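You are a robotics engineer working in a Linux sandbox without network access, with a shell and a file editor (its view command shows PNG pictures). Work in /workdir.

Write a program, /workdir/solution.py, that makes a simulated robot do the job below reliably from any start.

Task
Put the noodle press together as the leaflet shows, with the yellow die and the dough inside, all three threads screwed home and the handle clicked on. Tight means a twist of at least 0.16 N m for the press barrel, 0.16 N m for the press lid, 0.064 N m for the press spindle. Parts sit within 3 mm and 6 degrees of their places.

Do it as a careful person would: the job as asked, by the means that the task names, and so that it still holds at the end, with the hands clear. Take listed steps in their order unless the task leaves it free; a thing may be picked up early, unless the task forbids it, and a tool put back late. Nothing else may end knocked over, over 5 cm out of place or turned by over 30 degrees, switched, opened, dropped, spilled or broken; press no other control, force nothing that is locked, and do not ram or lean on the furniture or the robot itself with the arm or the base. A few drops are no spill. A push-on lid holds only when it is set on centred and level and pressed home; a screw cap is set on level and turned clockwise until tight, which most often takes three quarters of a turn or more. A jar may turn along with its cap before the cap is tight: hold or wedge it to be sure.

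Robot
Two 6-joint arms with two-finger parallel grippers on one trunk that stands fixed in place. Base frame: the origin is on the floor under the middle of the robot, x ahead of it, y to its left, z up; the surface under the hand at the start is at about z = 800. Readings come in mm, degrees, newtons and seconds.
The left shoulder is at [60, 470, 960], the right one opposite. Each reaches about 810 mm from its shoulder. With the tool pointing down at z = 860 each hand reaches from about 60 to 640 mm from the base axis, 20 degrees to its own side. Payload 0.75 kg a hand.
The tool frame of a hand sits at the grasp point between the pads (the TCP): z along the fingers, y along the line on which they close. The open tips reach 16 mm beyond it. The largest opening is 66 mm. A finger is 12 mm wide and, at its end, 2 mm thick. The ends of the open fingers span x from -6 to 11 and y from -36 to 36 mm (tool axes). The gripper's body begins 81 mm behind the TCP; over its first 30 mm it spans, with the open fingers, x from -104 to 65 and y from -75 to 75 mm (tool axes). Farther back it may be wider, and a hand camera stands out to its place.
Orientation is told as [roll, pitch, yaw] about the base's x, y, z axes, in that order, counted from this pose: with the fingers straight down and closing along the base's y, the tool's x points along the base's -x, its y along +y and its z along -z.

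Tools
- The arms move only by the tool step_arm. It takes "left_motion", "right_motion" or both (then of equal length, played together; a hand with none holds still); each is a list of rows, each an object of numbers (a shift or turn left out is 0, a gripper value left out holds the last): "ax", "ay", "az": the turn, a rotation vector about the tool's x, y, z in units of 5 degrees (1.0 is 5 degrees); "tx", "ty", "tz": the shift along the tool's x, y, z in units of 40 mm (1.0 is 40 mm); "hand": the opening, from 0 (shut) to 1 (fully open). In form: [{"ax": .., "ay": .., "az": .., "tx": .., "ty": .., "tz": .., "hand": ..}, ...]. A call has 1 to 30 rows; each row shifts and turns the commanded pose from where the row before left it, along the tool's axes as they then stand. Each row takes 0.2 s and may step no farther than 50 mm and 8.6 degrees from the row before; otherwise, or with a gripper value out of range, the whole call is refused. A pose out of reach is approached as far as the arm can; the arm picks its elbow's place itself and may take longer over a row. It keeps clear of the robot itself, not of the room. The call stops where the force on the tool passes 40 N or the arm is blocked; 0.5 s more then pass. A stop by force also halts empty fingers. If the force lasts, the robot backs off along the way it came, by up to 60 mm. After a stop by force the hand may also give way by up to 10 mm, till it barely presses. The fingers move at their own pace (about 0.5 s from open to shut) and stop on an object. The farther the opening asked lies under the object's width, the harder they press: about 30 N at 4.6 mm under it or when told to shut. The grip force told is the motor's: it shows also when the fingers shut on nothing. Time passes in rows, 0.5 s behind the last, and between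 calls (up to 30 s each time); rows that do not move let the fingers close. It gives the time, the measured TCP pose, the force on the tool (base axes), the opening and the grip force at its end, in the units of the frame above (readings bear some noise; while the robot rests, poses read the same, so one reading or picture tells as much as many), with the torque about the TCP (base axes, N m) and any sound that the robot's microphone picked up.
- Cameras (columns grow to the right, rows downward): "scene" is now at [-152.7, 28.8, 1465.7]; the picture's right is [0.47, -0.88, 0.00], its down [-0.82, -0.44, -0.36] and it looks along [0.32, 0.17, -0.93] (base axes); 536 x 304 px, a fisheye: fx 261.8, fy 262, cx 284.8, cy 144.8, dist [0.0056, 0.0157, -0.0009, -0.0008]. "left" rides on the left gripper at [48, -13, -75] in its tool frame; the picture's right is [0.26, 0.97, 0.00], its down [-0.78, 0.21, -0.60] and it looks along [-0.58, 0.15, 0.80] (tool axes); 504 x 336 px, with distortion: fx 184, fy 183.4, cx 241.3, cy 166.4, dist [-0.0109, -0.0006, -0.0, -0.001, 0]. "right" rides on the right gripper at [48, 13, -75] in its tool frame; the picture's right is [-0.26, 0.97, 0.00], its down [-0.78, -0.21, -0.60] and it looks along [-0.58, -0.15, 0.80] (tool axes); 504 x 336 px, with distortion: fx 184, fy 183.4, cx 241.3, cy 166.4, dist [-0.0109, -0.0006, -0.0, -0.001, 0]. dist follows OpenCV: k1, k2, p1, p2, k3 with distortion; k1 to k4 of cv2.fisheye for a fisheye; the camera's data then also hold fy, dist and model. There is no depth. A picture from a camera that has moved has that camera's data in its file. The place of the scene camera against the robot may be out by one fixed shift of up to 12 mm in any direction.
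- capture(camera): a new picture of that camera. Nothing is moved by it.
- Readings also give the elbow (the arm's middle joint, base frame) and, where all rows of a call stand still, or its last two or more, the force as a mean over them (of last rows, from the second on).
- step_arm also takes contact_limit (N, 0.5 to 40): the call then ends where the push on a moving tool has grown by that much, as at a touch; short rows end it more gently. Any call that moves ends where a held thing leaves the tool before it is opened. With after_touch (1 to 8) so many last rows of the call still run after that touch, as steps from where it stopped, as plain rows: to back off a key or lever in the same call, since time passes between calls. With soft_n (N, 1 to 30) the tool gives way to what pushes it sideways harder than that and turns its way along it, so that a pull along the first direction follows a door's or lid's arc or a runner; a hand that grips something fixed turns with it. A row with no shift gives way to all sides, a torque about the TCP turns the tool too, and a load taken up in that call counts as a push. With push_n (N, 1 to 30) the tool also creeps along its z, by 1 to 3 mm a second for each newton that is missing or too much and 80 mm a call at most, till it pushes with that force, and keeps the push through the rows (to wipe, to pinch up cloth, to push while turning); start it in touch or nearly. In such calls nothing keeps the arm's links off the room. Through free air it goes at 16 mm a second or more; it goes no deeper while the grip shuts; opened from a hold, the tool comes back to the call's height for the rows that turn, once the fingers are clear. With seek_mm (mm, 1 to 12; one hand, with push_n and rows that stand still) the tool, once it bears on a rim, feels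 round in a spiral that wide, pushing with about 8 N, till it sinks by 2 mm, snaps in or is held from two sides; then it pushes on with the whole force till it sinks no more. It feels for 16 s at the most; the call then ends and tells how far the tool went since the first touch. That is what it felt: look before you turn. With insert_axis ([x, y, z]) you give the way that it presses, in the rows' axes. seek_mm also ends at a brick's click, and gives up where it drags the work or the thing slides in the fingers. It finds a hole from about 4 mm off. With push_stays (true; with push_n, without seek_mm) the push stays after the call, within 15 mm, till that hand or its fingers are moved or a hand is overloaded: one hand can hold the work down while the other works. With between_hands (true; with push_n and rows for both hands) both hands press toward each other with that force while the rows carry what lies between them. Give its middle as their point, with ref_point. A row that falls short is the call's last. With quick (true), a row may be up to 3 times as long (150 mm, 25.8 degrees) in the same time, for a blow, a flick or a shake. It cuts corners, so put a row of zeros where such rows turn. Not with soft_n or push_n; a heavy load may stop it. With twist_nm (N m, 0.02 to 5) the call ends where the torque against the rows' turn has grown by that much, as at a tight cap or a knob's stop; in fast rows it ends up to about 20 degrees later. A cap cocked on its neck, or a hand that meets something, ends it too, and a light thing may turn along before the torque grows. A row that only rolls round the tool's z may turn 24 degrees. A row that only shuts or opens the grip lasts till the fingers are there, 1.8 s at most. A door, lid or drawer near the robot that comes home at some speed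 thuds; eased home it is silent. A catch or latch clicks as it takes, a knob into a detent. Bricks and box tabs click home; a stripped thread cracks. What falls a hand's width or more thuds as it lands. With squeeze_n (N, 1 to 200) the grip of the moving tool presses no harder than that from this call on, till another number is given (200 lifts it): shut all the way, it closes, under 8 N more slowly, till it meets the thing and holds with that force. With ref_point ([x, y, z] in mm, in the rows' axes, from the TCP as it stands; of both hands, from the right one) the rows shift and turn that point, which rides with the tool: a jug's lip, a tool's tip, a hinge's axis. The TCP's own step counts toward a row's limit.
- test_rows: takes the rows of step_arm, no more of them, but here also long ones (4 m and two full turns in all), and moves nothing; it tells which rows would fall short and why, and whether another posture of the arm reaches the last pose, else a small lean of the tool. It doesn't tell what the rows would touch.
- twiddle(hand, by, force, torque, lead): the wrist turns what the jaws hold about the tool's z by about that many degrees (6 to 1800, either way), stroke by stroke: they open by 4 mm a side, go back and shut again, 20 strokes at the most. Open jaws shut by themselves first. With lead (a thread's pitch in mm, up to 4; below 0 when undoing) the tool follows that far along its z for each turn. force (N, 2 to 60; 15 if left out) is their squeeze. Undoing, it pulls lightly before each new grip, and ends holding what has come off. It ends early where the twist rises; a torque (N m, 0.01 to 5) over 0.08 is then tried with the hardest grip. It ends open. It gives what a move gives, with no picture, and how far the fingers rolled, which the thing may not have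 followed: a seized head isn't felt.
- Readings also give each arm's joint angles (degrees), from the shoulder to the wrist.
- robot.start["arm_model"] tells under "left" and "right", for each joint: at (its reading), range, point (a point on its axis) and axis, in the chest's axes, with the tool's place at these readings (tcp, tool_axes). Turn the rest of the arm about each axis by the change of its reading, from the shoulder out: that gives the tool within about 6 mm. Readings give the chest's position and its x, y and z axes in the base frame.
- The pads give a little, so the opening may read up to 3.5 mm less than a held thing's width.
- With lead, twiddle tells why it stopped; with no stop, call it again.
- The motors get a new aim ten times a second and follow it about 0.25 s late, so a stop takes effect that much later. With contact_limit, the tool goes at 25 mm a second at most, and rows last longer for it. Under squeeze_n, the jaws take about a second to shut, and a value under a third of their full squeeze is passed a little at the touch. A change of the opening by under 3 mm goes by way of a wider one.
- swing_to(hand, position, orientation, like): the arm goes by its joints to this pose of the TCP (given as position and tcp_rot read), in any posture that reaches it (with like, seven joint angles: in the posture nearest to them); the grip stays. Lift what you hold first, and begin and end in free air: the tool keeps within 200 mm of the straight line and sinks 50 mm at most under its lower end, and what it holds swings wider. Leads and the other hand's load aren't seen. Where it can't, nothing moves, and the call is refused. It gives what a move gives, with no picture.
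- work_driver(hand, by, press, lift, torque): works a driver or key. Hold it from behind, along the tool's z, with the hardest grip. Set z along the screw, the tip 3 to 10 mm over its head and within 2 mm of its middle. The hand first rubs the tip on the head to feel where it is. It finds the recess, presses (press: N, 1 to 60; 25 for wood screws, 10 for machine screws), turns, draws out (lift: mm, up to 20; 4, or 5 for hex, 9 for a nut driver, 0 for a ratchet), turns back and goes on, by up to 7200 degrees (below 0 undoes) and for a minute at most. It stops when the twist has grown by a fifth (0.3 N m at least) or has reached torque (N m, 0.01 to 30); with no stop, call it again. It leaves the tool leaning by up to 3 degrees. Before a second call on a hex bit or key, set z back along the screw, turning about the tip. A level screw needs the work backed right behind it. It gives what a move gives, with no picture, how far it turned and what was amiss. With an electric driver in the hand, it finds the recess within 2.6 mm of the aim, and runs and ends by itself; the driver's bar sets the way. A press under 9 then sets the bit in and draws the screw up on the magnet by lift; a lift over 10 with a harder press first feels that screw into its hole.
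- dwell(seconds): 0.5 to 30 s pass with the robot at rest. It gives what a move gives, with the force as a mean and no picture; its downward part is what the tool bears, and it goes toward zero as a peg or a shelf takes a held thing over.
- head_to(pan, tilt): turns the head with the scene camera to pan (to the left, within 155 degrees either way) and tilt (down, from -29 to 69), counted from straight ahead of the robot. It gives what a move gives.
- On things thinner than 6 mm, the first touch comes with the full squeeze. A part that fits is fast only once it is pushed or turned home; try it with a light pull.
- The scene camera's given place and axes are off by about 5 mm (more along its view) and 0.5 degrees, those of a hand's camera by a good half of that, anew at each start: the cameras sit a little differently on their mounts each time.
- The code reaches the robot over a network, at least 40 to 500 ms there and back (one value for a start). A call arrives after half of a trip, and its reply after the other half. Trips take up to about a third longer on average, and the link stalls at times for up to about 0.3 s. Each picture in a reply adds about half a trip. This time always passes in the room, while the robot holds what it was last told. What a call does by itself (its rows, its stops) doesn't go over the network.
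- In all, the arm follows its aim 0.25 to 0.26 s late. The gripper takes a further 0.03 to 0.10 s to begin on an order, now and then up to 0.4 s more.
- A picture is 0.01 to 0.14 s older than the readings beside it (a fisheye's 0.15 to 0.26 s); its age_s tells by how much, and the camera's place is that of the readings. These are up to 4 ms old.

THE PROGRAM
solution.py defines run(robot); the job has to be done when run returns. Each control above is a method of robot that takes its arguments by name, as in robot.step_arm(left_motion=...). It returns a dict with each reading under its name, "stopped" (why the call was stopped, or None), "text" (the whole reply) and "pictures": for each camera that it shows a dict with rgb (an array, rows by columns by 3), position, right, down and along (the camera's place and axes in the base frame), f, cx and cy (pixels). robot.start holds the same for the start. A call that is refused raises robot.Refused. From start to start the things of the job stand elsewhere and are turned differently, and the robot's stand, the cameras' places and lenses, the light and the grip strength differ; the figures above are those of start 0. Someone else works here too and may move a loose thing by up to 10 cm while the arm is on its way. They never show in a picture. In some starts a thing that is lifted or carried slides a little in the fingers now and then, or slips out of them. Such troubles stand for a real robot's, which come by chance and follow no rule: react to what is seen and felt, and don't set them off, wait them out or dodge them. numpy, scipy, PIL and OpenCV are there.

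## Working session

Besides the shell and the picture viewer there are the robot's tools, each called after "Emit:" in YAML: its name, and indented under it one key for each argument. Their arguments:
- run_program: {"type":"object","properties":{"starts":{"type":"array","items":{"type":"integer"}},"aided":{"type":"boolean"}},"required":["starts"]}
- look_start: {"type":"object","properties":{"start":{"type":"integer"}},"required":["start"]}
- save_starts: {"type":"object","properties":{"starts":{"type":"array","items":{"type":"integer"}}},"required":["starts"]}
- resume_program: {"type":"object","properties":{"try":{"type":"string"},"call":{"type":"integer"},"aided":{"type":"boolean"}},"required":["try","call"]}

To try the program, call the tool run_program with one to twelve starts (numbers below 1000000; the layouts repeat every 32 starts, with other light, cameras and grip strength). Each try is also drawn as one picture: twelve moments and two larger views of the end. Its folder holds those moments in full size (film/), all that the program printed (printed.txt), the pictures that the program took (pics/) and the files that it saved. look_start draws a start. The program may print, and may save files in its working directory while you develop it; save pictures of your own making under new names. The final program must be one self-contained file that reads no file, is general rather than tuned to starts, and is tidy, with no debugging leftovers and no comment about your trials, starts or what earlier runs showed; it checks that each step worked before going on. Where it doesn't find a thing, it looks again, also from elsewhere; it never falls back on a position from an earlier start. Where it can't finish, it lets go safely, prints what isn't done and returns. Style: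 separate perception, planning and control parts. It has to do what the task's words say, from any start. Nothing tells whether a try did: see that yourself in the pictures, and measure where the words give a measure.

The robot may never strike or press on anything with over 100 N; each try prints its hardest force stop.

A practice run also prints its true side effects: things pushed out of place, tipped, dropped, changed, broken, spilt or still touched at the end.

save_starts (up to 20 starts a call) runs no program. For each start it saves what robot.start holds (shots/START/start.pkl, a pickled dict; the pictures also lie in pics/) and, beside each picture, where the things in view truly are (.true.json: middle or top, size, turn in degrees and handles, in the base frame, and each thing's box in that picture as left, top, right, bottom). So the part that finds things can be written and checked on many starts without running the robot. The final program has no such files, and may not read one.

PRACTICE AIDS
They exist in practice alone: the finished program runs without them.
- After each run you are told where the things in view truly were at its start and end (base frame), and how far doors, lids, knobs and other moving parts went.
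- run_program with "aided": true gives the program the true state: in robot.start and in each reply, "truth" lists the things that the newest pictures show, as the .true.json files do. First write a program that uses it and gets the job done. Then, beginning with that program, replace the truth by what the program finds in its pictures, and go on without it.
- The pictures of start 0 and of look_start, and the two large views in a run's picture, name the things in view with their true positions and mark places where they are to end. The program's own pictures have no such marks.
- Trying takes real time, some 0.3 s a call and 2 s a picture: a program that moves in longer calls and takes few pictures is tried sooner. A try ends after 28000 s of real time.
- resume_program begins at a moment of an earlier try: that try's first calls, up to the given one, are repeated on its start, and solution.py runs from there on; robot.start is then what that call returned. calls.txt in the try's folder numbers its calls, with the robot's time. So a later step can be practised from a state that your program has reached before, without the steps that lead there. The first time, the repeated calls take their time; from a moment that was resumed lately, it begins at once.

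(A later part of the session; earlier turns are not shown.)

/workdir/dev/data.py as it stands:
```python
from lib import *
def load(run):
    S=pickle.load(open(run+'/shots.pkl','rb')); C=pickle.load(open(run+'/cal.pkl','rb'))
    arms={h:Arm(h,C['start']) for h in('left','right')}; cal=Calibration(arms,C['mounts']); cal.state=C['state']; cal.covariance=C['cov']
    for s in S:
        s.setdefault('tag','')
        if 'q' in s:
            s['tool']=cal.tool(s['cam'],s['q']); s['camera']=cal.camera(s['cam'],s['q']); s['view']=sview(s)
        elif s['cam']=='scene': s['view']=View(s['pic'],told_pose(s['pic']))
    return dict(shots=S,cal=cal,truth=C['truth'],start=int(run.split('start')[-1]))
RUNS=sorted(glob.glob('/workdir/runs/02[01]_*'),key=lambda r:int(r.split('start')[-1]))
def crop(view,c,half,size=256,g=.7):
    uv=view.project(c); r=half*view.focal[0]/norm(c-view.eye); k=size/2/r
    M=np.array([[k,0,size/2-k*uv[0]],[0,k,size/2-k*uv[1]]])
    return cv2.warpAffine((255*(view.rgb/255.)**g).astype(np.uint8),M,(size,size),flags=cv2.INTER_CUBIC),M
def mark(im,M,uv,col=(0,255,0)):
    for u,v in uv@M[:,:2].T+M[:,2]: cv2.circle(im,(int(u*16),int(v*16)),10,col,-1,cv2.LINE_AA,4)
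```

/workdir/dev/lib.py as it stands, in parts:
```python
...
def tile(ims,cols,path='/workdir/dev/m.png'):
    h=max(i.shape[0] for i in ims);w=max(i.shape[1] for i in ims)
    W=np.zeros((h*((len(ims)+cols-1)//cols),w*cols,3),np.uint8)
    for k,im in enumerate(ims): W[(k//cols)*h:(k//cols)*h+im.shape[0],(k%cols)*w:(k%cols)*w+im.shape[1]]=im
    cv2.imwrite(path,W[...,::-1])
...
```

```bash
cd /workdir; cat dev/tab.txt | cut -c1-260; ls runs; ls runs/020_start0 runs/020_start0/pics | head -40; cat shots/0/pics/*scene*.true.json | head -c 3500
```

```text
## noodle press stand
0 [346, 167, 841] [170.0, 144.0, 82.0] -85.0 0 [800.0, 882.0]
1 [455, 198, 841] [170.0, 144.0, 82.0] -88.0 0 [800.0, 882.0]
2 [385, 121, 841] [170.0, 144.0, 82.0] -93.0 0 [800.0, 882.0]
3 [343, 161, 841] [170.0, 144.0, 82.0] -99.0 0 [800.0, 882.0]
4 [435, 70, 841] [170.0, 144.0, 82.0] -90.0 0 [800.0, 882.0]
5 [463, 154, 841] [170.0, 144.0, 82.0] 85.0 0 [800.0, 882.0]
6 [407, 185, 841] [170.0, 144.0, 82.0] -77.0 0 [800.0, 882.0]
7 [400, 102, 841] [170.0, 144.0, 82.0] -104.0 0 [800.0, 882.0]
8 [339, 65, 841] [170.0, 144.0, 82.0] 5.0 0 [800.0, 882.0]
9 [335, 120, 841] [170.0, 144.0, 82.0] -90.0 0 [800.0, 882.0]
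10 [354, 114, 841] [170.0, 144.0, 82.0] 6.0 0 [800.0, 882.0]
11 [301, 62, 841] [170.0, 144.0, 82.0] 98.0 0 [800.0, 882.0]
12 [463, 94, 841] [170.0, 144.0, 82.0] 92.0 0 [800.0, 882.0]
13 [343, 189, 841] [170.0, 144.0, 82.0] 6.0 0 [800.0, 882.0]
14 [486, 59, 841] [170.0, 144.0, 82.0] -96.0 0 [800.0, 882.0]
15 [368, 117, 841] [170.0, 144.0, 82.0] -86.0 0 [800.0, 882.0]
16 [361, 156, 841] [170.0, 144.0, 82.0] -82.0 0 [800.0, 882.0]
17 [358, 49, 841] [170.0, 144.0, 82.0] 0.0 0 [800.0, 882.0]
18 [335, 70, 841] [170.0, 144.0, 82.0] -90.0 0 [800.0, 882.0]
19 [433, 69, 841] [170.0, 144.0, 82.0] 22.0 0 [800.0, 882.0]
20 [428, 70, 841] [170.0, 144.0, 82.0] -91.0 0 [800.0, 882.0]
21 [312, 109, 841] [170.0, 144.0, 82.0] -83.0 0 [800.0, 882.0]
22 [340, 56, 841] [170.0, 144.0, 82.0] -91.0 0 [800.0, 882.0]
23 [421, 56, 841] [170.0, 144.0, 82.0] -8.0 0 [800.0, 882.0]
24 [435, 120, 841] [170.0, 144.0, 82.0] -90.0 0 [800.0, 882.0]
25 [479, 63, 841] [170.0, 144.0, 82.0] -93.0 0 [800.0, 882.0]
26 [335, 120, 841] [170.0, 144.0, 82.0] -90.0 0 [800.0, 882.0]
27 [318, 169, 841] [170.0, 144.0, 82.0] -46.0 0 [800.0, 882.0]
28 [382, 68, 841] [170.0, 144.0, 82.0] 0.0 0 [800.0, 882.0]
29 [434, 107, 841] [170.0, 144.0, 82.0] -90.0 0 [800.0, 882.0]
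30 [468, 54, 841] [170.0, 144.0, 82.0] 16.0 0 [800.0, 882.0]
31 [353, 93, 841] [170.0, 144.0, 82.0] -177.0 0 [800.0, 882.0]
## yellow noodle die
0 [230, 424, 818] [44.0, 44.0, 16.0] -53.0 0 [810.0, 826.0]
1 [460, 578, 808] [44.0, 44.0, 16.0] -80.0 0 [800.0, 816.0]
2 [544, 110, 808] [44.0, 44.0, 16.0] -94.0 0 [800.0, 816.0]
3 [233, 456, 818] [44.0, 44.0, 16.0] 126.0 0 [810.0, 826.0]
4 [470, 435, 818] [44.0, 44.0, 16.0] -12.0 0 [810.0, 826.0]
5 [549, 509, 818] [44.0, 44.0, 16.0] -79.0 0 [810.0, 826.0]
6 [462, 538, 818] [44.0, 44.0, 16.0] 148.0 0 [810.0, 826.0]
7 [370, 536, 808] [44.0, 44.0, 16.0] -168.0 0 [800.0, 816.0]
8 [350, 256, 818] [44.0, 44.0, 16.0] -48.0 0 [810.0, 826.0]
9 [216, 126, 808] [44.0, 44.0, 16.0] 136.0 0 [800.0, 816.0]
10 [376, 432, 818] [44.0, 44.0, 16.0] -60.0 0 [810.0, 826.0]
11 [350, 219, 818] [44.0, 44.0, 16.0] 177.0 0 [810.0, 826.0]
12 [340, 63, 808] [44.0, 44.0, 16.0] 94.0 0 [800.0, 816.0]
13 [213, 371, 813] [44.0, 44.0, 16.0] 96.0 23 [796.0, 829.0]
14 [364, 283, 810] [44.0, 44.0, 16.0] 178.0 8 [799.0, 821.0]
15 [360, 373, 818] [44.0, 44.0, 16.0] 0.0 0 [810.0, 826.0]
16 [218, 306, 813] [44.0, 44.0, 16.0] -88.0 25 [796.0, 830.0]
17 [321, 498, 808] [44.0, 44.0, 16.0] -138.0 0 [800.0, 816.0]
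18 [348, 337, 818] [44.0, 44.0, 16.0] -100.0 0 [810.0, 826.0]
19 [429, 230, 818] [44.0, 44.0, 16.0] 14.0 0 [810.0, 826.0]
20 [608, 99, 808] [44.0, 44.0, 16.0] 169.0 0 [800.0, 816.0]
21 [387, 409, 818] [44.0, 44.0, 16.0] -68.0 0 [810.0, 826.0]
22 [395, 197, 813] [44.0, 44.0, 16.0] 10.0 26 [795.0, 832.0]
23 [433, 202, 808] [44.0, 44.0, 16.0] -171.0 0 [800.0, 816.0]
24 [326, 119, 808] [44.0, 44.0, 16.0] -82.0 0 [800.0, 816.0]
25 [363, 265, 814] [44.0, 44.0, 16.0] 87.0 29 [796.0, 832.0]
26 [237, 358, 818] [44.0, 44.0, 16.0] 151.0 0 [810.0, 826.0]
27 [318, 413, 818] [44.0, 44.0, 16.0] -137.0 0 [810.0, 826.0]
28 [376, 197, 814] [44.0, 44.0, 16.0] 68.0 30 [794.0, 834.0]
29 [488, 235, 814] [44.0, 44.0, 16.0] -109.0 29 [794.0, 834.0]
30 [366, 186, 808] [44.0, 44.0, 16.0] 177.0 0 [800.0, 816.0]
31 [310, 415, 818] [44.0, 44.0, 16.0] -36.0 0 [810.0, 826.0]
## dough log
0 [345, 279, 821] [41.0, 41.0, 50.0] 4.0 90 [792.0, 849.0]
1 [322, 280, 825] [41.0, 41.0, 50.0] 102.0 0 [800.0, 850.0]
2 [285, 359, 835] [41.0, 41.0, 50.0] -129.0 0 [810.0, 860.0]
3 [372, 347, 835] [41.0, 41.0, 50.0] -60.0 0 [810.0, 860.0]
4 [421, 329, 835] [41.0, 41.0, 50.0] 97.0 0 [810.0, 860.0]
5 [437, 401, 835] [41.0, 41.0, 50.0] 174.0 0 [810.0, 860.0]
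6 [488, 376, 835] [41.0, 41.0, 50.0] 27.0 0 [810.0, 860.0]
7 [384, 355, 835] [41.0, 41.0, 50.0] -165.0 0 [810.0, 860.0]
8 [354, 327, 835] [41.0, 41.0, 50.0] -76.0 0 [810.0, 860.0]
9 [210, 257, 825] [41.0, 41.0, 50.0] -31.0 0 [800.0, 850.0]
10 [348, 547, 820] [41.0, 41.0, 50.0] -7.0 90 [796.0, 844.0]
11 [454, 180, 825] [41.0, 41.0, 50.0] 15.0 1 [800.0, 851.0]
12 [494, 294, 835] [41.0, 41.0, 50.0] -70.0 0 [810.0, 860.0]
13 [345, 385, 835] [41.0, 41.0, 50.0] 81.0 0 [810.0, 860.0]
14 [518, 487, 825] [41.0, 41.0, 50.0] -19.0 0 [800.0, 850.0]
15 [441, 399, 835] [41.0, 41.0, 50.0] 81.0 0 [810.0, 860.0]
16 [384, 273, 829] [41.0, 41.0, 50.0] 171.0 51 [794.0, 863.0]
17 [259, 327, 835] [41.0, 41.0, 50.0] 126.0 0 [810.0, 860.0]
18 [350, 427, 835] [41.0, 41.0, 50.0] -90.0 0 [810.0, 860.0]
19 [497, 329, 835] [41.0, 41.0, 50.0] -178.0 0 [810.0, 860.0]
20 [471, 216, 835] [41.0, 41.0, 50.0] -173.0 0 [810.0, 860.0]
21 [382, 547, 820] [41.0, 41.0, 50.0] -176.0 90 [792.0, 849.0]
22 [391, 291, 835] [41.0, 41.0, 50.0] -174.0 0 [810.0, 860.0]
23 [482, 403, 835] [41.0, 41.0, 50.0] 110.0 0 [810.0, 860.0]
24 [479, 389, 835] [41.0, 41.0, 50.0] -114.0 0 [810.0, 860.0]
25 [483, 231, 835] [41.0, 41.0, 50.0] -80.0 0 [810.0, 860.0]
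26 [216, 146, 825] [41.0, 41.0, 50.0] -152.0 0 [800.0, 850.0]
27 [402, 337, 835] [41.0, 41.0, 50.0] 15.0 0 [810.0, 860.0]
28 [380, 296, 835] [41.0, 41.0, 50.0] 165.0 0 [810.0, 860.0]
29 [343, 370, 835] [41.0, 41.0, 50.0] -170.0 0 [810.0, 860.0]
30 [532, 234, 835] [41.0, 41.0, 50.0] 7.0 0 [810.0, 860.0]
31 [495, 122, 825] [41.0, 41.0, 50.0] 171.0 1 [800.0, 851.0]
## press piston
0 [508, 213, 812] [44.0, 44.0, 24.0] 88.0 0 [800.0, 824.0]
1 [335, 137, 812] [44.0, 44.0, 24.0] -154.0 0 [800.0, 824.0]
2 [268, 128, 812] [44.0, 44.0, 24.0] 99.0 0 [800.0, 824.0]
3 [216, 225, 812] [44.0, 44.0, 24.0] -168.0 0 [800.0, 824.0]
4 [595, 97, 812] [44.0, 44.0, 24.0] -45.0 0 [800.0, 824.0]
5 [668, 221, 812] [44.0, 44.0, 24.0] 166.0 0 [800.0, 824.0]
6 [545, 173, 812] [44.0, 44.0, 24.0] -88.0 1 [800.0, 825.0]
7 [496, 239, 819] [44.0, 44.0, 24.0] 78.0 23 [797.0, 840.0]
8 [327, 431, 822] [44.0, 44.0, 24.0] -95.0 0 [810.0, 834.0]
9 [374, 436, 822] [44.0, 44.0, 24.0] -164.0 0 [810.0, 834.0]
10 [218, 104, 812] [44.0, 44.0, 24.0] 166.0 0 [800.0, 824.0]
11 [208, 269, 820] [44.0, 44.0, 24.0] -91.0 26 [799.0, 841.0]
12 [451, 452, 819] [44.0, 44.0, 24.0] -83.0 21 [799.0, 838.0]
13 [330, 569, 817] [44.0, 44.0, 24.0] -12.0 17 [798.0, 837.0]
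14 [624, 157, 812] [44.0, 44.0, 24.0] -129.0 0 [800.0, 824.0]
15 [522, 110, 812] [44.0, 44.0, 24.0] 52.0 0 [800.0, 824.0]
16 [338, 412, 822] [44.0, 44.0, 24.0] -79.0 0 [810.0, 834.0]
17 [325, 191, 818] [44.0, 44.0, 24.0] 61.0 18 [797.0, 838.0]
18 [347, 236, 822] [44.0, 44.0, 24.0] 67.0 0 [810.0, 834.0]
19 [481, 439, 818] [44.0, 44.0, 24.0] 166.0 21 [798.0, 839.0]
20 [386, 462, 812] [44.0, 44.0, 24.0] 175.0 0 [800.0, 824.0]
21 [214, 267, 817] [44.0, 44.0, 24.0] -129.0 16 [797.0, 837.0]
22 [503, 59, 812] [44.0, 44.0, 24.0] 137.0 1 [800.0, 825.0]
23 [458, 339, 822] [44.0, 44.0, 24.0] 93.0 0 [810.0, 834.0]
24 [590, 66, 812] [44.0, 44.0, 24.0] 79.0 0 [800.0, 824.0]
25 [399, 342, 822] [44.0, 44.0, 24.0] -162.0 0 [810.0, 834.0]
26 [473, 98, 812] [44.0, 44.0, 24.0] 111.0 0 [800.0, 824.0]
27 [214, 372, 818] [44.0, 44.0, 24.0] 173.0 18 [799.0, 836.0]
28 [252, 293, 817] [44.0, 44.0, 24.0] 46.0 17 [796.0, 837.0]
29 [491, 438, 822] [44.0, 44.0, 24.0] 79.0 0 [810.0, 834.0]
30 [501, 415, 822] [44.0, 44.0, 24.0] -159.0 0 [810.0, 834.0]
31 [360, 220, 812] [44.0, 44.0, 24.0] -15.0 0 [800.0, 824.0]
## press barrel
0 [520, -5, 826] [52.0, 52.0, 100.0] 91.0 90 [795.0, 857.0]
1 [586, -12, 850] [52.0, 52.0, 100.0] 34.0 0 [800.0, 900.0]
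2 [540, -8, 850] [52.0, 52.0, 100.0] 170.0 0 [800.0, 900.0]
3 [406, -36, 860] [52.0, 52.0, 100.0] -33.0 0 [810.0, 910.0]
4 [435, -44, 858] [52.0, 52.0, 100.0] 0.0 12 [804.0, 912.0]
5 [548, -11, 860] [52.0, 52.0, 100.0] 118.0 0 [810.0, 910.0]
6 [494, 28, 860] [52.0, 52.0, 100.0] -176.0 0 [810.0, 910.0]
7 [441, -105, 860] [52.0, 52.0, 100.0] -22.0 0 [810.0, 910.0]
8 [365, -76, 860] [52.0, 52.0, 100.0] 136.0 0 [810.0, 910.0]
9 [380, -312, 825] [52.0, 52.0, 100.0] -172.0 90 [795.0, 856.0]
10 [371, -284, 850] [52.0, 52.0, 100.0] 115.0 0 [800.0, 900.0]
11 [423, -119, 860] [52.0, 52.0, 100.0] -113.0 0 [810.0, 910.0]
12 [499, -358, 850] [52.0, 52.0, 100.0] 160.0 0 [800.0, 900.0]
13 [243, -44, 860] [52.0, 52.0, 100.0] 65.0 0 [810.0, 910.0]
14 [515, -351, 850] [52.0, 52.0, 100.0] 129.0 0 [800.0, 900.0]
15 [374, -215, 860] [52.0, 52.0, 100.0] -84.0 0 [810.0, 910.0]
16 [360, -160, 860] [52.0, 52.0, 100.0] 131.0 0 [810.0, 910.0]
17 [570, -7, 850] [52.0, 52.0, 100.0] 25.0 0 [800.0, 900.0]
18 [309, -366, 826] [52.0, 52.0, 100.0] 177.0 90 [794.0, 858.0]
19 [519, -138, 860] [52.0, 52.0, 100.0] -48.0 0 [810.0, 910.0]
20 [441, -330, 850] [52.0, 52.0, 100.0] 99.0 0 [800.0, 900.0]
21 [490, 84, 850] [52.0, 52.0, 100.0] -169.0 0 [800.0, 900.0]
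22 [374, -114, 860] [52.0, 52.0, 100.0] -156.0 0 [810.0, 910.0]
23 [565, -13, 850] [52.0, 52.0, 100.0] -96.0 0 [800.0, 900.0]
24 [413, -207, 860] [52.0, 52.0, 100.0] 137.0 0 [810.0, 910.0]
25 [475, -368, 850] [52.0, 52.0, 100.0] 135.0 0 [800.0, 900.0]
26 [508, 223, 850] [52.0, 52.0, 100.0] -166.0 0 [800.0, 900.0]
27 [360, -28, 860] [52.0, 52.0, 100.0] -37.0 0 [810.0, 910.0]
28 [326, -151, 860] [52.0, 52.0, 100.0] 90.0 0 [810.0, 910.0]
29 [539, -311, 826] [52.0, 52.0, 100.0] -165.0 90 [799.0, 853.0]
30 [386, -187, 860] [52.0, 52.0, 100.0] 161.0 0 [810.0, 910.0]
31 [372, -37, 860] [52.0, 52.0, 100.0] 168.0 0 [810.0, 910.0]
## press lid
0 [230, 20, 824] [60.0, 60.0, 31.0] -58.0 18 [796.0, 851.0]
1 [445, -212, 821] [60.0, 60.0, 31.0] 68.0 12 [798.0, 844.0]
2 [426, -257, 822] [60.0, 60.0, 31.0] -168.0 13 [799.0, 845.0]
3 [297, -210, 825] [60.0, 60.0, 31.0] 40.0 0 [810.0, 841.0]
4 [444, -151, 825] [60.0, 60.0, 31.0] 107.0 0 [810.0, 841.0]
5 [550, -152, 825] [60.0, 60.0, 31.0] 96.0 0 [810.0, 841.0]
6 [567, -233, 815] [60.0, 60.0, 31.0] -117.0 0 [800.0, 831.0]
7 [366, -211, 825] [60.0, 60.0, 31.0] -38.0 0 [810.0, 841.0]
8 [487, -131, 816] [60.0, 60.0, 31.0] -10.0 0 [800.0, 831.0]
9 [405, -160, 825] [60.0, 60.0, 31.0] 171.0 0 [810.0, 841.0]
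10 [439, -31, 821] [60.0, 60.0, 31.0] -101.0 11 [799.0, 843.0]
11 [402, -311, 822] [60.0, 60.0, 31.0] -24.0 14 [798.0, 847.0]
12 [389, -153, 825] [60.0, 60.0, 31.0] 1.0 0 [810.0, 841.0]
13 [501, 100, 816] [60.0, 60.0, 31.0] 18.0 0 [800.0, 831.0]
14 [396, -133, 824] [60.0, 60.0, 31.0] 111.0 19 [797.0, 851.0]
15 [499, -75, 816] [60.0, 60.0, 31.0] 76.0 1 [800.0, 832.0]
16 [270, -135, 825] [60.0, 60.0, 31.0] -28.0 0 [810.0, 841.0]
17 [361, -132, 825] [60.0, 60.0, 31.0] -65.0 0 [810.0, 841.0]
18 [343, -85, 825] [60.0, 60.0, 31.0] 127.0 0 [810.0, 841.0]
19 [440, -344, 815] [60.0, 60.0, 31.0] -99.0 0 [800.0, 831.0]
20 [390, -66, 825] [60.0, 60.0, 31.0] -77.0 0 [810.0, 841.0]
21 [382, -61, 825] [60.0, 60.0, 31.0] 108.0 0 [810.0, 841.0]
22 [389, -209, 825] [60.0, 60.0, 31.0] 53.0 0 [810.0, 841.0]
23 [502, -219, 825] [60.0, 60.0, 31.0] 154.0 0 [810.0, 841.0]
24 [467, -111, 825] [60.0, 60.0, 31.0] -136.0 0 [810.0, 841.0]
25 [554, -205, 825] [60.0, 60.0, 31.0] -127.0 0 [810.0, 841.0]
26 [263, -49, 823] [60.0, 60.0, 31.0] -136.0 15 [799.0, 847.0]
27 [413, -115, 825] [60.0, 60.0, 31.0] 85.0 0 [810.0, 841.0]
28 [445, -283, 821] [60.0, 60.0, 31.0] 17.0 11 [799.0, 843.0]
29 [409, -250, 823] [60.0, 60.0, 31.0] -99.0 16 [799.0, 847.0]
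30 [655, -303, 815] [60.0, 60.0, 31.0] 104.0 0 [800.0, 831.0]
31 [486, -135, 822] [60.0, 60.0, 31.0] 93.0 14 [800.0, 844.0]
## press spindle
0 [232, 177, 846] [26.0, 26.0, 92.0] -171.0 0 [800.0, 892.0]
1 [387, 67, 846] [26.0, 26.0, 92.0] -150.0 0 [800.0, 892.0]
2 [257, -65, 846] [26.0, 26.0, 92.0] 24.0 0 [800.0, 892.0]
3 [498, 187, 846] [26.0, 26.0, 92.0] -5.0 0 [800.0, 892.0]
4 [326, 24, 846] [26.0, 26.0, 92.0] -40.0 0 [800.0, 892.0]
5 [463, -129, 856] [26.0, 26.0, 92.0] -152.0 0 [810.0, 902.0]
6 [609, -41, 846] [26.0, 26.0, 92.0] -93.0 0 [800.0, 892.0]
7 [541, 180, 846] [26.0, 26.0, 92.0] 7.0 0 [800.0, 892.0]
8 [417, -218, 856] [26.0, 26.0, 92.0] -127.0 0 [810.0, 902.0]
9 [448, 47, 846] [26.0, 26.0, 92.0] -133.0 0 [800.0, 892.0]
10 [366, -89, 856] [26.0, 26.0, 92.0] -155.0 0 [810.0, 902.0]
11 [363, -204, 856] [26.0, 26.0, 92.0] 144.0 0 [810.0, 902.0]
12 [487, -154, 856] [26.0, 26.0, 92.0] -170.0 0 [810.0, 902.0]
13 [239, 74, 846] [26.0, 26.0, 92.0] -150.0 0 [800.0, 892.0]
14 [496, -129, 856] [26.0, 26.0, 92.0] 47.0 0 [810.0, 902.0]
15 [494, -164, 846] [26.0, 26.0, 92.0] -143.0 0 [800.0, 892.0]
16 [232, 123, 846] [26.0, 26.0, 92.0] -146.0 0 [800.0, 892.0]
17 [350, -260, 856] [26.0, 26.0, 92.0] -98.0 0 [810.0, 902.0]
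18 [227, -95, 856] [26.0, 26.0, 92.0] -48.0 0 [810.0, 902.0]
19 [360, -67, 856] [26.0, 26.0, 92.0] -79.0 0 [810.0, 902.0]
20 [320, 47, 846] [26.0, 26.0, 92.0] -3.0 0 [800.0, 892.0]
21 [216, -193, 846] [26.0, 26.0, 92.0] 143.0 0 [800.0, 892.0]
22 [539, 19, 811] [26.0, 26.0, 92.0] 163.0 84 [787.0, 834.0]
23 [487, -74, 856] [26.0, 26.0, 92.0] -73.0 0 [810.0, 902.0]
24 [489, 240, 846] [26.0, 26.0, 92.0] -96.0 0 [800.0, 892.0]
25 [365, -13, 846] [26.0, 26.0, 92.0] -3.0 0 [800.0, 892.0]
26 [566, 121, 811] [26.0, 26.0, 92.0] -23.0 83 [790.0, 832.0]
27 [221, -122, 846] [26.0, 26.0, 92.0] 135.0 0 [800.0, 892.0]
28 [278, -327, 846] [26.0, 26.0, 92.0] -37.0 0 [800.0, 892.0]
29 [318, 172, 846] [26.0, 26.0, 92.0] 124.0 0 [800.0, 892.0]
30 [457, -166, 856] [26.0, 26.0, 92.0] 92.0 0 [810.0, 902.0]
31 [257, -184, 846] [26.0, 26.0, 92.0] 28.0 0 [800.0, 892.0]
## press handle
0 [256, -151, 826] [113.0, 24.0, 32.0] 32.0 0 [810.0, 842.0]
1 [311, -148, 816] [113.0, 24.0, 32.0] 100.0 0 [800.0, 832.0]
2 [312, -224, 826] [113.0, 24.0, 32.0] 72.0 0 [810.0, 842.0]
3 [215, 37, 816] [113.0, 24.0, 32.0] 104.0 0 [800.0, 832.0]
4 [565, -329, 816] [113.0, 24.0, 32.0] 88.0 0 [800.0, 832.0]
5 [386, -80, 826] [113.0, 24.0, 32.0] -64.0 0 [810.0, 842.0]
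6 [352, -164, 826] [113.0, 24.0, 32.0] -73.0 0 [810.0, 842.0]
7 [533, 52, 816] [113.0, 24.0, 32.0] -94.0 0 [800.0, 832.0]
8 [260, -246, 826] [113.0, 24.0, 32.0] -104.0 0 [810.0, 842.0]
9 [252, -273, 812] [113.0, 24.0, 32.0] -21.0 90 [796.0, 828.0]
10 [251, -210, 826] [113.0, 24.0, 32.0] 137.0 0 [810.0, 842.0]
11 [267, -296, 826] [113.0, 24.0, 32.0] -165.0 0 [810.0, 842.0]
12 [500, -40, 816] [113.0, 24.0, 32.0] 173.0 0 [800.0, 832.0]
13 [273, -184, 826] [113.0, 24.0, 32.0] 52.0 0 [810.0, 842.0]
14 [389, -336, 816] [113.0, 24.0, 32.0] 71.0 0 [800.0, 832.0]
15 [293, -165, 826] [113.0, 24.0, 32.0] -79.0 0 [810.0, 842.0]
16 [466, -212, 816] [113.0, 24.0, 32.0] 80.0 0 [800.0, 832.0]
17 [307, -349, 816] [113.0, 24.0, 32.0] -19.0 0 [800.0, 832.0]
18 [433, -216, 816] [113.0, 24.0, 32.0] 104.0 0 [800.0, 832.0]
19 [418, -176, 826] [113.0, 24.0, 32.0] -126.0 0 [810.0, 842.0]
20 [351, -192, 826] [113.0, 24.0, 32.0] -155.0 0 [810.0, 842.0]
21 [360, -292, 816] [113.0, 24.0, 32.0] 152.0 0 [800.0, 832.0]
22 [276, -261, 826] [113.0, 24.0, 32.0] 51.0 0 [810.0, 842.0]
23 [431, -270, 826] [113.0, 24.0, 32.0] 94.0 0 [810.0, 842.0]
24 [309, -195, 816] [113.0, 24.0, 32.0] -95.0 0 [800.0, 832.0]
25 [381, -220, 826] [113.0, 24.0, 32.0] -98.0 0 [810.0, 842.0]
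26 [252, -205, 826] [113.0, 24.0, 32.0] -96.0 0 [810.0, 842.0]
27 [329, -148, 826] [113.0, 24.0, 32.0] -67.0 0 [810.0, 842.0]
28 [440, -172, 826] [113.0, 24.0, 32.0] 20.0 0 [810.0, 842.0]
29 [354, -112, 826] [113.0, 24.0, 32.0] 68.0 0 [810.0, 842.0]
30 [528, -307, 816] [113.0, 24.0, 32.0] -74.0 0 [800.0, 832.0]
31 [335, -142, 826] [113.0, 24.0, 32.0] -57.0 0 [810.0, 842.0]
## noodle press leaflet
0 [533, 526, 933] [420.0, 193.0, 265.0] -92.0 0 [800.0, 1065.0]
3 [540, 535, 933] [420.0, 193.0, 265.0] -90.0 0 [800.0, 1065.0]
4 [640, 435, 933] [420.0, 193.0, 265.0] -90.0 0 [800.0, 1065.0]
7 [640, 485, 933] [420.0, 193.0, 265.0] -90.0 0 [800.0, 1065.0]
8 [531, 426, 933] [420.0, 193.0, 265.0] -88.0 0 [800.0, 1065.0]
10 [540, 485, 933] [420.0, 193.0, 265.0] -90.0 0 [800.0, 1065.0]
11 [540, 435, 933] [420.0, 193.0, 265.0] -90.0 0 [800.0, 1065.0]
13 [540, 535, 933] [420.0, 193.0, 265.0] -90.0 0 [800.0, 1065.0]
16 [540, 535, 933] [420.0, 193.0, 265.0] -90.0 0 [800.0, 1065.0]
17 [526, 454, 933] [420.0, 193.0, 265.0] -91.0 0 [800.0, 1065.0]
18 [519, 429, 933] [420.0, 193.0, 265.0] -89.0 0 [800.0, 1065.0]
21 [540, 485, 933] [420.0, 193.0, 265.0] -90.0 0 [800.0, 1065.0]
22 [590, 435, 933] [420.0, 193.0, 265.0] -90.0 0 [800.0, 1065.0]
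26 [533, 503, 933] [420.0, 193.0, 265.0] -90.0 0 [800.0, 1065.0]
27 [540, 535, 933] [420.0, 193.0, 265.0] -90.0 0 [800.0, 1065.0]
28 [590, 435, 933] [420.0, 193.0, 265.0] -90.0 0 [800.0, 1065.0]
## blue noodle die
0 [269, 348, 818] [44.0, 44.0, 16.0] -88.0 0 [810.0, 826.0]
1 [380, 340, 818] [44.0, 44.0, 16.0] -90.0 0 [810.0, 826.0]
2 [330, 290, 818] [44.0, 44.0, 16.0] -90.0 0 [810.0, 826.0]
3 [266, 382, 818] [44.0, 44.0, 16.0] -88.0 0 [810.0, 826.0]
4 [362, 266, 818] [44.0, 44.0, 16.0] -97.0 0 [810.0, 826.0]
5 [426, 327, 818] [44.0, 44.0, 16.0] -91.0 0 [810.0, 826.0]
6 [383, 362, 818] [44.0, 44.0, 16.0] -88.0 0 [810.0, 826.0]
7 [380, 283, 818] [44.0, 44.0, 16.0] -87.0 0 [810.0, 826.0]
8 [262, 251, 818] [44.0, 44.0, 16.0] -91.0 0 [810.0, 826.0]
9 [284, 280, 818] [44.0, 44.0, 16.0] -86.0 0 [810.0, 826.0]
10 [267, 304, 818] [44.0, 44.0, 16.0] -91.0 0 [810.0, 826.0]
11 [265, 254, 818] [44.0, 44.0, 16.0] -90.0 0 [810.0, 826.0]
12 [373, 243, 818] [44.0, 44.0, 16.0] -85.0 0 [810.0, 826.0]
13 [277, 360, 818] [44.0, 44.0, 16.0] -87.0 0 [810.0, 826.0]
14 [430, 240, 818] [44.0, 44.0, 16.0] -90.0 0 [810.0, 826.0]
15 [330, 289, 818] [44.0, 44.0, 16.0] -86.0 0 [810.0, 826.0]
16 [280, 340, 818] [44.0, 44.0, 16.0] -90.0 0 [810.0, 826.0]
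17 [261, 250, 818] [44.0, 44.0, 16.0] -93.0 0 [810.0, 826.0]
18 [263, 271, 818] [44.0, 44.0, 16.0] -90.0 0 [810.0, 826.0]
19 [366, 248, 818] [44.0, 44.0, 16.0] -96.0 0 [810.0, 826.0]
20 [374, 239, 818] [44.0, 44.0, 16.0] -89.0 0 [810.0, 826.0]
21 [281, 302, 818] [44.0, 44.0, 16.0] -86.0 0 [810.0, 826.0]
22 [331, 249, 818] [44.0, 44.0, 16.0] -90.0 0 [810.0, 826.0]
23 [357, 285, 818] [44.0, 44.0, 16.0] -90.0 0 [810.0, 826.0]
24 [378, 305, 818] [44.0, 44.0, 16.0] -88.0 0 [810.0, 826.0]
25 [423, 268, 818] [44.0, 44.0, 16.0] -91.0 0 [810.0, 826.0]
26 [280, 290, 818] [44.0, 44.0, 16.0] -90.0 0 [810.0, 826.0]
27 [280, 340, 818] [44.0, 44.0, 16.0] -90.0 0 [810.0, 826.0]
28 [317, 253, 818] [44.0, 44.0, 16.0] -96.0 0 [810.0, 826.0]
29 [383, 287, 818] [44.0, 44.0, 16.0] -92.0 0 [810.0, 826.0]
30 [430, 272, 818] [44.0, 44.0, 16.0] -91.0 0 [810.0, 826.0]
31 [330, 337, 818] [44.0, 44.0, 16.0] -90.0 0 [810.0, 826.0]
## white draining board
0 [311, 424, 805] [230.0, 190.0, 10.0] -88.0 0 [800.0, 810.0]
1 [425, -75, 820] [230.0, 190.0, 40.0] -90.0 0 [800.0, 840.0]
1 [425, 415, 805] [230.0, 190.0, 10.0] -90.0 0 [800.0, 810.0]
2 [375, -125, 820] [230.0, 190.0, 40.0] -90.0 0 [800.0, 840.0]
2 [375, 365, 805] [230.0, 190.0, 10.0] -90.0 0 [800.0, 810.0]
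3 [308, 459, 805] [230.0, 190.0, 10.0] -88.0 0 [800.0, 810.0]
4 [417, 334, 805] [230.0, 190.0, 10.0] -97.0 0 [800.0, 810.0]
4 [425, -175, 820] [230.0, 190.0, 40.0] -90.0 0 [800.0, 840.0]
5 [473, 401, 805] [230.0, 190.0, 10.0] -91.0 0 [800.0, 810.0]
6 [425, -75, 820] [230.0, 190.0, 40.0] -90.0 0 [800.0, 840.0]
6 [425, 439, 805] [230.0, 190.0, 10.0] -88.0 0 [800.0, 810.0]
7 [421, 360, 805] [230.0, 190.0, 10.0] -87.0 0 [800.0, 810.0]
7 [426, -167, 820] [230.0, 190.0, 40.0] -101.0 0 [800.0, 840.0]
8 [309, 325, 805] [230.0, 190.0, 10.0] -91.0 0 [800.0, 810.0]
8 [325, -175, 820] [230.0, 190.0, 40.0] -90.0 0 [800.0, 840.0]
9 [324, 358, 805] [230.0, 190.0, 10.0] -86.0 0 [800.0, 810.0]
9 [329, -137, 820] [230.0, 190.0, 40.0] -88.0 0 [800.0, 840.0]
10 [313, 378, 805] [230.0, 190.0, 10.0] -91.0 0 [800.0, 810.0]
10 [318, -121, 820] [230.0, 190.0, 40.0] -91.0 0 [800.0, 840.0]
11 [310, 330, 805] [230.0, 190.0, 10.0] -90.0 0 [800.0, 810.0]
11 [343, -183, 820] [230.0, 190.0, 40.0] -90.0 0 [800.0, 840.0]
12 [411, 322, 805] [230.0, 190.0, 10.0] -85.0 0 [800.0, 810.0]
12 [425, -175, 820] [230.0, 190.0, 40.0] -90.0 0 [800.0, 840.0]
13 [319, 437, 805] [230.0, 190.0, 10.0] -87.0 0 [800.0, 810.0]
14 [475, 315, 805] [230.0, 190.0, 10.0] -90.0 0 [800.0, 810.0]
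14 [497, -170, 820] [230.0, 190.0, 40.0] -91.0 0 [800.0, 840.0]
15 [360, -121, 820] [230.0, 190.0, 40.0] -91.0 0 [800.0, 840.0]
15 [369, 367, 805] [230.0, 190.0, 10.0] -86.0 0 [800.0, 810.0]
16 [321, -84, 820] [230.0, 190.0, 40.0] -90.0 0 [800.0, 840.0]
16 [325, 415, 805] [230.0, 190.0, 10.0] -90.0 0 [800.0, 810.0]
17 [310, 323, 805] [230.0, 190.0, 10.0] -93.0 0 [800.0, 810.0]
17 [317, -170, 820] [230.0, 190.0, 40.0] -91.0 0 [800.0, 840.0]
18 [308, 346, 805] [230.0, 190.0, 10.0] -90.0 0 [800.0, 810.0]
18 [309, -181, 820] [230.0, 190.0, 40.0] -92.0 0 [800.0, 840.0]
19 [418, 319, 805] [230.0, 190.0, 10.0] -96.0 0 [800.0, 810.0]
19 [425, -175, 820] [230.0, 190.0, 40.0] -90.0 0 [800.0, 840.0]
20 [418, 315, 805] [230.0, 190.0, 10.0] -89.0 0 [800.0, 810.0]
20 [425, -175, 820] [230.0, 190.0, 40.0] -90.0 0 [800.0, 840.0]
21 [322, 380, 805] [230.0, 190.0, 10.0] -86.0 0 [800.0, 810.0]
21 [335, -123, 820] [230.0, 190.0, 40.0] -91.0 0 [800.0, 840.0]
22 [363, -190, 820] [230.0, 190.0, 40.0] -89.0 0 [800.0, 840.0]
22 [376, 324, 805] [230.0, 190.0, 10.0] -90.0 0 [800.0, 810.0]
23 [403, 360, 805] [230.0, 190.0, 10.0] -90.0 0 [800.0, 810.0]
23 [425, -175, 820] [230.0, 190.0, 40.0] -90.0 0 [800.0, 840.0]
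24 [420, 381, 805] [230.0, 190.0, 10.0] -88.0 0 [800.0, 810.0]
24 [445, -110, 820] [230.0, 190.0, 40.0] -89.0 0 [800.0, 840.0]
25 [469, 342, 805] [230.0, 190.0, 10.0] -91.0 0 [800.0, 810.0]
25 [475, -175, 820] [230.0, 190.0, 40.0] -90.0 0 [800.0, 840.0]
26 [325, 365, 805] [230.0, 190.0, 10.0] -90.0 0 [800.0, 810.0]
26 [341, -159, 820] [230.0, 190.0, 40.0] -97.0 0 [800.0, 840.0]
27 [325, -75, 820] [230.0, 190.0, 40.0] -90.0 0 [800.0, 840.0]
27 [325, 415, 805] [230.0, 190.0, 10.0] -90.0 0 [800.0, 810.0]
28 [353, -155, 820] [230.0, 190.0, 40.0] -90.0 0 [800.0, 840.0]
28 [370, 323, 805] [230.0, 190.0, 10.0] -96.0 0 [800.0, 810.0]
29 [429, 361, 805] [230.0, 190.0, 10.0] -92.0 0 [800.0, 810.0]
29 [436, -125, 820] [230.0, 190.0, 40.0] -94.0 0 [800.0, 840.0]
30 [475, -175, 820] [230.0, 190.0, 40.0] -90.0 0 [800.0, 840.0]
30 [476, 347, 805] [230.0, 190.0, 10.0] -91.0 0 [800.0, 810.0]
31 [375, -125, 820] [230.0, 190.0, 40.0] -90.0 0 [800.0, 840.0]
31 [375, 412, 805] [230.0, 190.0, 10.0] -90.0 0 [800.0, 810.0]
## green noodle die
0 [263, 497, 818] [44.0, 44.0, 16.0] -88.0 0 [810.0, 826.0]
1 [380, 490, 818] [44.0, 44.0, 16.0] -90.0 0 [810.0, 826.0]
2 [330, 440, 818] [44.0, 44.0, 16.0] -90.0 0 [810.0, 826.0]
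3 [260, 532, 818] [44.0, 44.0, 16.0] -88.0 0 [810.0, 826.0]
4 [382, 415, 818] [44.0, 44.0, 16.0] -97.0 0 [810.0, 826.0]
5 [430, 477, 818] [44.0, 44.0, 16.0] -91.0 0 [810.0, 826.0]
6 [377, 512, 818] [44.0, 44.0, 16.0] -88.0 0 [810.0, 826.0]
7 [372, 433, 818] [44.0, 44.0, 16.0] -87.0 0 [810.0, 826.0]
8 [266, 401, 818] [44.0, 44.0, 16.0] -91.0 0 [810.0, 826.0]
9 [274, 429, 818] [44.0, 44.0, 16.0] -86.0 0 [810.0, 826.0]
10 [269, 454, 818] [44.0, 44.0, 16.0] -91.0 0 [810.0, 826.0]
11 [265, 404, 818] [44.0, 44.0, 16.0] -90.0 0 [810.0, 826.0]
12 [360, 393, 818] [44.0, 44.0, 16.0] -85.0 0 [810.0, 826.0]
13 [270, 510, 818] [44.0, 44.0, 16.0] -87.0 0 [810.0, 826.0]
14 [430, 390, 818] [44.0, 44.0, 16.0] -90.0 0 [810.0, 826.0]
15 [319, 439, 818] [44.0, 44.0, 16.0] -86.0 0 [810.0, 826.0]
16 [280, 490, 818] [44.0, 44.0, 16.0] -90.0 0 [810.0, 826.0]
17 [269, 400, 818] [44.0, 44.0, 16.0] -93.0 0 [810.0, 826.0]
18 [263, 421, 818] [44.0, 44.0, 16.0] -90.0 0 [810.0, 826.0]
19 [381, 398, 818] [44.0, 44.0, 16.0] -96.0 0 [810.0, 826.0]
20 [371, 389, 818] [44.0, 44.0, 16.0] -89.0 0 [810.0, 826.0]
21 [272, 452, 818] [44.0, 44.0, 16.0] -86.0 0 [810.0, 826.0]
22 [331, 399, 818] [44.0, 44.0, 16.0] -90.0 0 [810.0, 826.0]
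23 [358, 435, 818] [44.0, 44.0, 16.0] -90.0 0 [810.0, 826.0]
24 [373, 455, 818] [44.0, 44.0, 16.0] -88.0 0 [810.0, 826.0]
25 [426, 418, 818] [44.0, 44.0, 16.0] -91.0 0 [810.0, 826.0]
26 [280, 440, 818] [44.0, 44.0, 16.0] -90.0 0 [810.0, 826.0]
27 [280, 490, 818] [44.0, 44.0, 16.0] -90.0 0 [810.0, 826.0]
28 [334, 402, 818] [44.0, 44.0, 16.0] -96.0 0 [810.0, 826.0]
29 [386, 437, 818] [44.0, 44.0, 16.0] -92.0 0 [810.0, 826.0]
30 [432, 422, 818] [44.0, 44.0, 16.0] -91.0 0 [810.0, 826.0]
31 [331, 487, 818] [44.0, 44.0, 16.0] -90.0 0 [810.0, 826.0]
# carton flap 3
# full tissue pack 3
# kettle lid 5
# kettle switch 9
# large folded baking paper sheet 24
# unwrapped baking paper roll 3
# food bag carton 1
# kitchen scale tare button 1
002_start1
004_start0
005_start22
005_start9
006_start3
006_start9
007_start9
008_start9
009_start9
010_start13
011_start13
012_start13
013_start13
014_start13
015_start13
016_start13
017_start13
018_start13
019_start13
020_start1
020_start22
020_start26
020_start9
021_start0
021_start10
021_start14
021_start16
021_start2
021_start21
021_start28
021_start29
021_start3
021_start30
021_start4
021_start5
{"time_s": 0.0, "things": [{"name": "noodle press stand", "centre": [346.0, 167.0, 841.0], "size": [170.0, 144.0, 82.0], "yaw": -85.0, "tilt": 0, "foot_top_z": [800.0, 882.0], "box": [286, 40, 354, 98]}, {"name": "yellow noodle die", "centre": [230.0, 424.0, 818.0], "size": [44.0, 44.0, 16.0], "yaw": -53.0, "tilt": 0, "foot_top_z": [810.0, 826.0], "box": [221, 57, 236, 70]}, {"name": "dough log", "centre": [345.0, 279.0, 821.0], "size": [41.0, 41.0, 50.0], "yaw": 4.0, "tilt": 90, "foot_top_z": [792.0, 849.0], "box": [277, 46, 293, 61]}, {"name": "press piston", "centre": [508.0, 213.0, 812.0], "size": [44.0, 44.0, 24.0], "yaw": 88.0, "tilt": 0, "foot_top_z":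 [800.0, 824.0], "box": [319, 27, 333, 39]}, {"name": "press barrel", "centre": [520.0, -5.0, 826.0], "size": [52.0, 52.0, 100.0], "yaw": 91.0, "tilt": 90, "foot_top_z": [795.0, 857.0], "box": [374, 36, 400, 69]}, {"name": "press lid", "centre": [230.0, 20.0, 824.0], "size": [60.0, 60.0, 31.0], "yaw": -58.0, "tilt": 18, "foot_top_z": [796.0, 851.0], "box": [340, 106, 363, 127]}, {"name": "press spindle", "centre": [232.0, 177.0, 846.0], "size": [26.0, 26.0, 92.0], "yaw": -171.0, "tilt": 0, "foot_top_z": [800.0, 892.0], "box": [297, 77, 307, 98]}, {"name": "press handle", "centre": [256.0, -151.0, 826.0], "size": [113.0, 24.0, 32.0], "yaw": 32.0, "tilt": 0, "foot_top_z": [810.0, 842.0], "box": [402, 115, 416, 153]}, {"name": "noodle press leaflet", "centre": [533.0, 526.0, 933.0], "size": [420.0, 193.0, 265.0], "yaw": -92.0, "tilt": 0, "foot_top_z": [800.0, 1065.0], "box": [191, -73, 318, 41]}, {"name": "blue noodle die", "centre": [269.0, 348.0, 818.0], "size": [44.0, 44.0, 16.0], "yaw": -88.0, "tilt": 0, "foot_top_z": [810.0, 826.0], "box": [249, 56, 264, 70]}, {"name": "white draining board", "centre": [311.0, 424.0, 805.0], "size": [230.0, 190.0, 10.0], "yaw": -88.0, "tilt": 0, "foot_top_z": [800.0, 810.0], "box": [198, 21, 287, 84]}, {"name": "green noodle die", "centre": [263.0, 497.0, 818.0], "size": [44.0, 44.0, 16.0], "yaw": -88.0, "tilt": 0, "foot_top_z": [810.0, 826.0], "box": [210, 44, 224, 56]}, {"name": "carton flap", "centre": [702.0, -490.0, 824.0], "handles": [[702.0, -491.0, 806.0]], "moves": "turns", "axis": [-0.55, 0.83, 0.0], "pivot": [702.0, -490.0, 853.0], "now": 0.0, "shut_open": [0.0, 170.0], "box": [493, 74, 512, 88]}, {"name": "full tissue pack", "centre": [661.0, -296.0, 836.0], "corners": [[745.0, -367.0, 802.0], [704.0, -195.0, 802.0], [577.0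, -225.0, 870.0], [618.0, -397.0, 802.0]], "top_z": 872.0, "box": [437, 35, 493, 90]}, {"name": "kettle lid", "centre": [751.0, 385.0, 1015.0], "handles": [[750.0, 401.0, 1038.0]], "moves": "turns", "axis": [1.0, 0.0, 0.0], "pivot": [750.0, 326.0, 1015.0], "now": -0.0, "shut_open": [0.0, 82.0], "box": [297, -67, 331, -51]}, {"name": "kettle switch", "centre": [653.0, 333.0, 838.0], "handles": [[649.0, 330.0, 842.0]], "moves": "turns", "axis": [0.5, -0.87, 0.0], "pivot": [687.0, 352.0, 838.0], "now": 0.0, "shut_open": [0.0, 14.0], "box": [308, -11, 315, -3]}]}ls: cannot access 'runs/020_start0': No such file or directory
ls: cannot access 'runs/020_start0/pics': No such file or directory
```

```bash
cd /workdir/dev; export OMP_NUM_THREADS=1 OPENBLAS_NUM_THREADS=1; cat > v0.py <<'E'
from data import *
ims=[]
for r in RUNS:
    d=load(r)
    if d['start'] in (0,4,14,22,28,30):
        v=[s for s in d['shots'] if s['tag']=='head'][0]['view']; ims.append(cv2.resize((255*(v.rgb/255.)**.7).astype(np.uint8),None,fx=1.6,fy=1.6,interpolation=cv2.INTER_CUBIC))
        if d['start']==0: print([(s['cam'],s['tag']) for s in d['shots']])
tile(ims,2)
E
python3 v0.py
```

```text
[('left', ''), ('right', ''), ('scene', ''), ('right', 'park'), ('left', 'park'), ('scene', 'head'), ('scene', 'head'), ('scene', 'head'), ('left', 'stand'), ('left', 'stand'), ('left', 'stand'), ('left', 'stand'), ('left', 'stand'), ('left', 'stand'), ('left', 'stand'), ('left', 'arc'), ('left', 'arc'), ('left', 'arc'), ('left', 'arc'), ('left', 'arc'), ('left', 'over'), ('left', 'over'), ('right', 'stand'), ('right', 'stand'), ('right', 'stand'), ('right', 'stand'), ('right', 'stand'), ('right', 'stand'), ('right', 'arc'), ('right', 'arc'), ('right', 'arc'), ('right', 'arc'), ('right', 'arc'), ('right', 'over'),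 ('right', 'over'), ('left', 'near die'), ('left', 'near die'), ('left', 'near dough'), ('left', 'near dough'), ('left', 'near piston'), ('left', 'near piston'), ('left', 'near spindle'), ('left', 'near spindle'), ('right', 'near barrel'), ('right', 'near barrel'), ('right', 'near lid'), ('right', 'near lid'), ('right', 'near handle'), ('right', 'near handle')]
```

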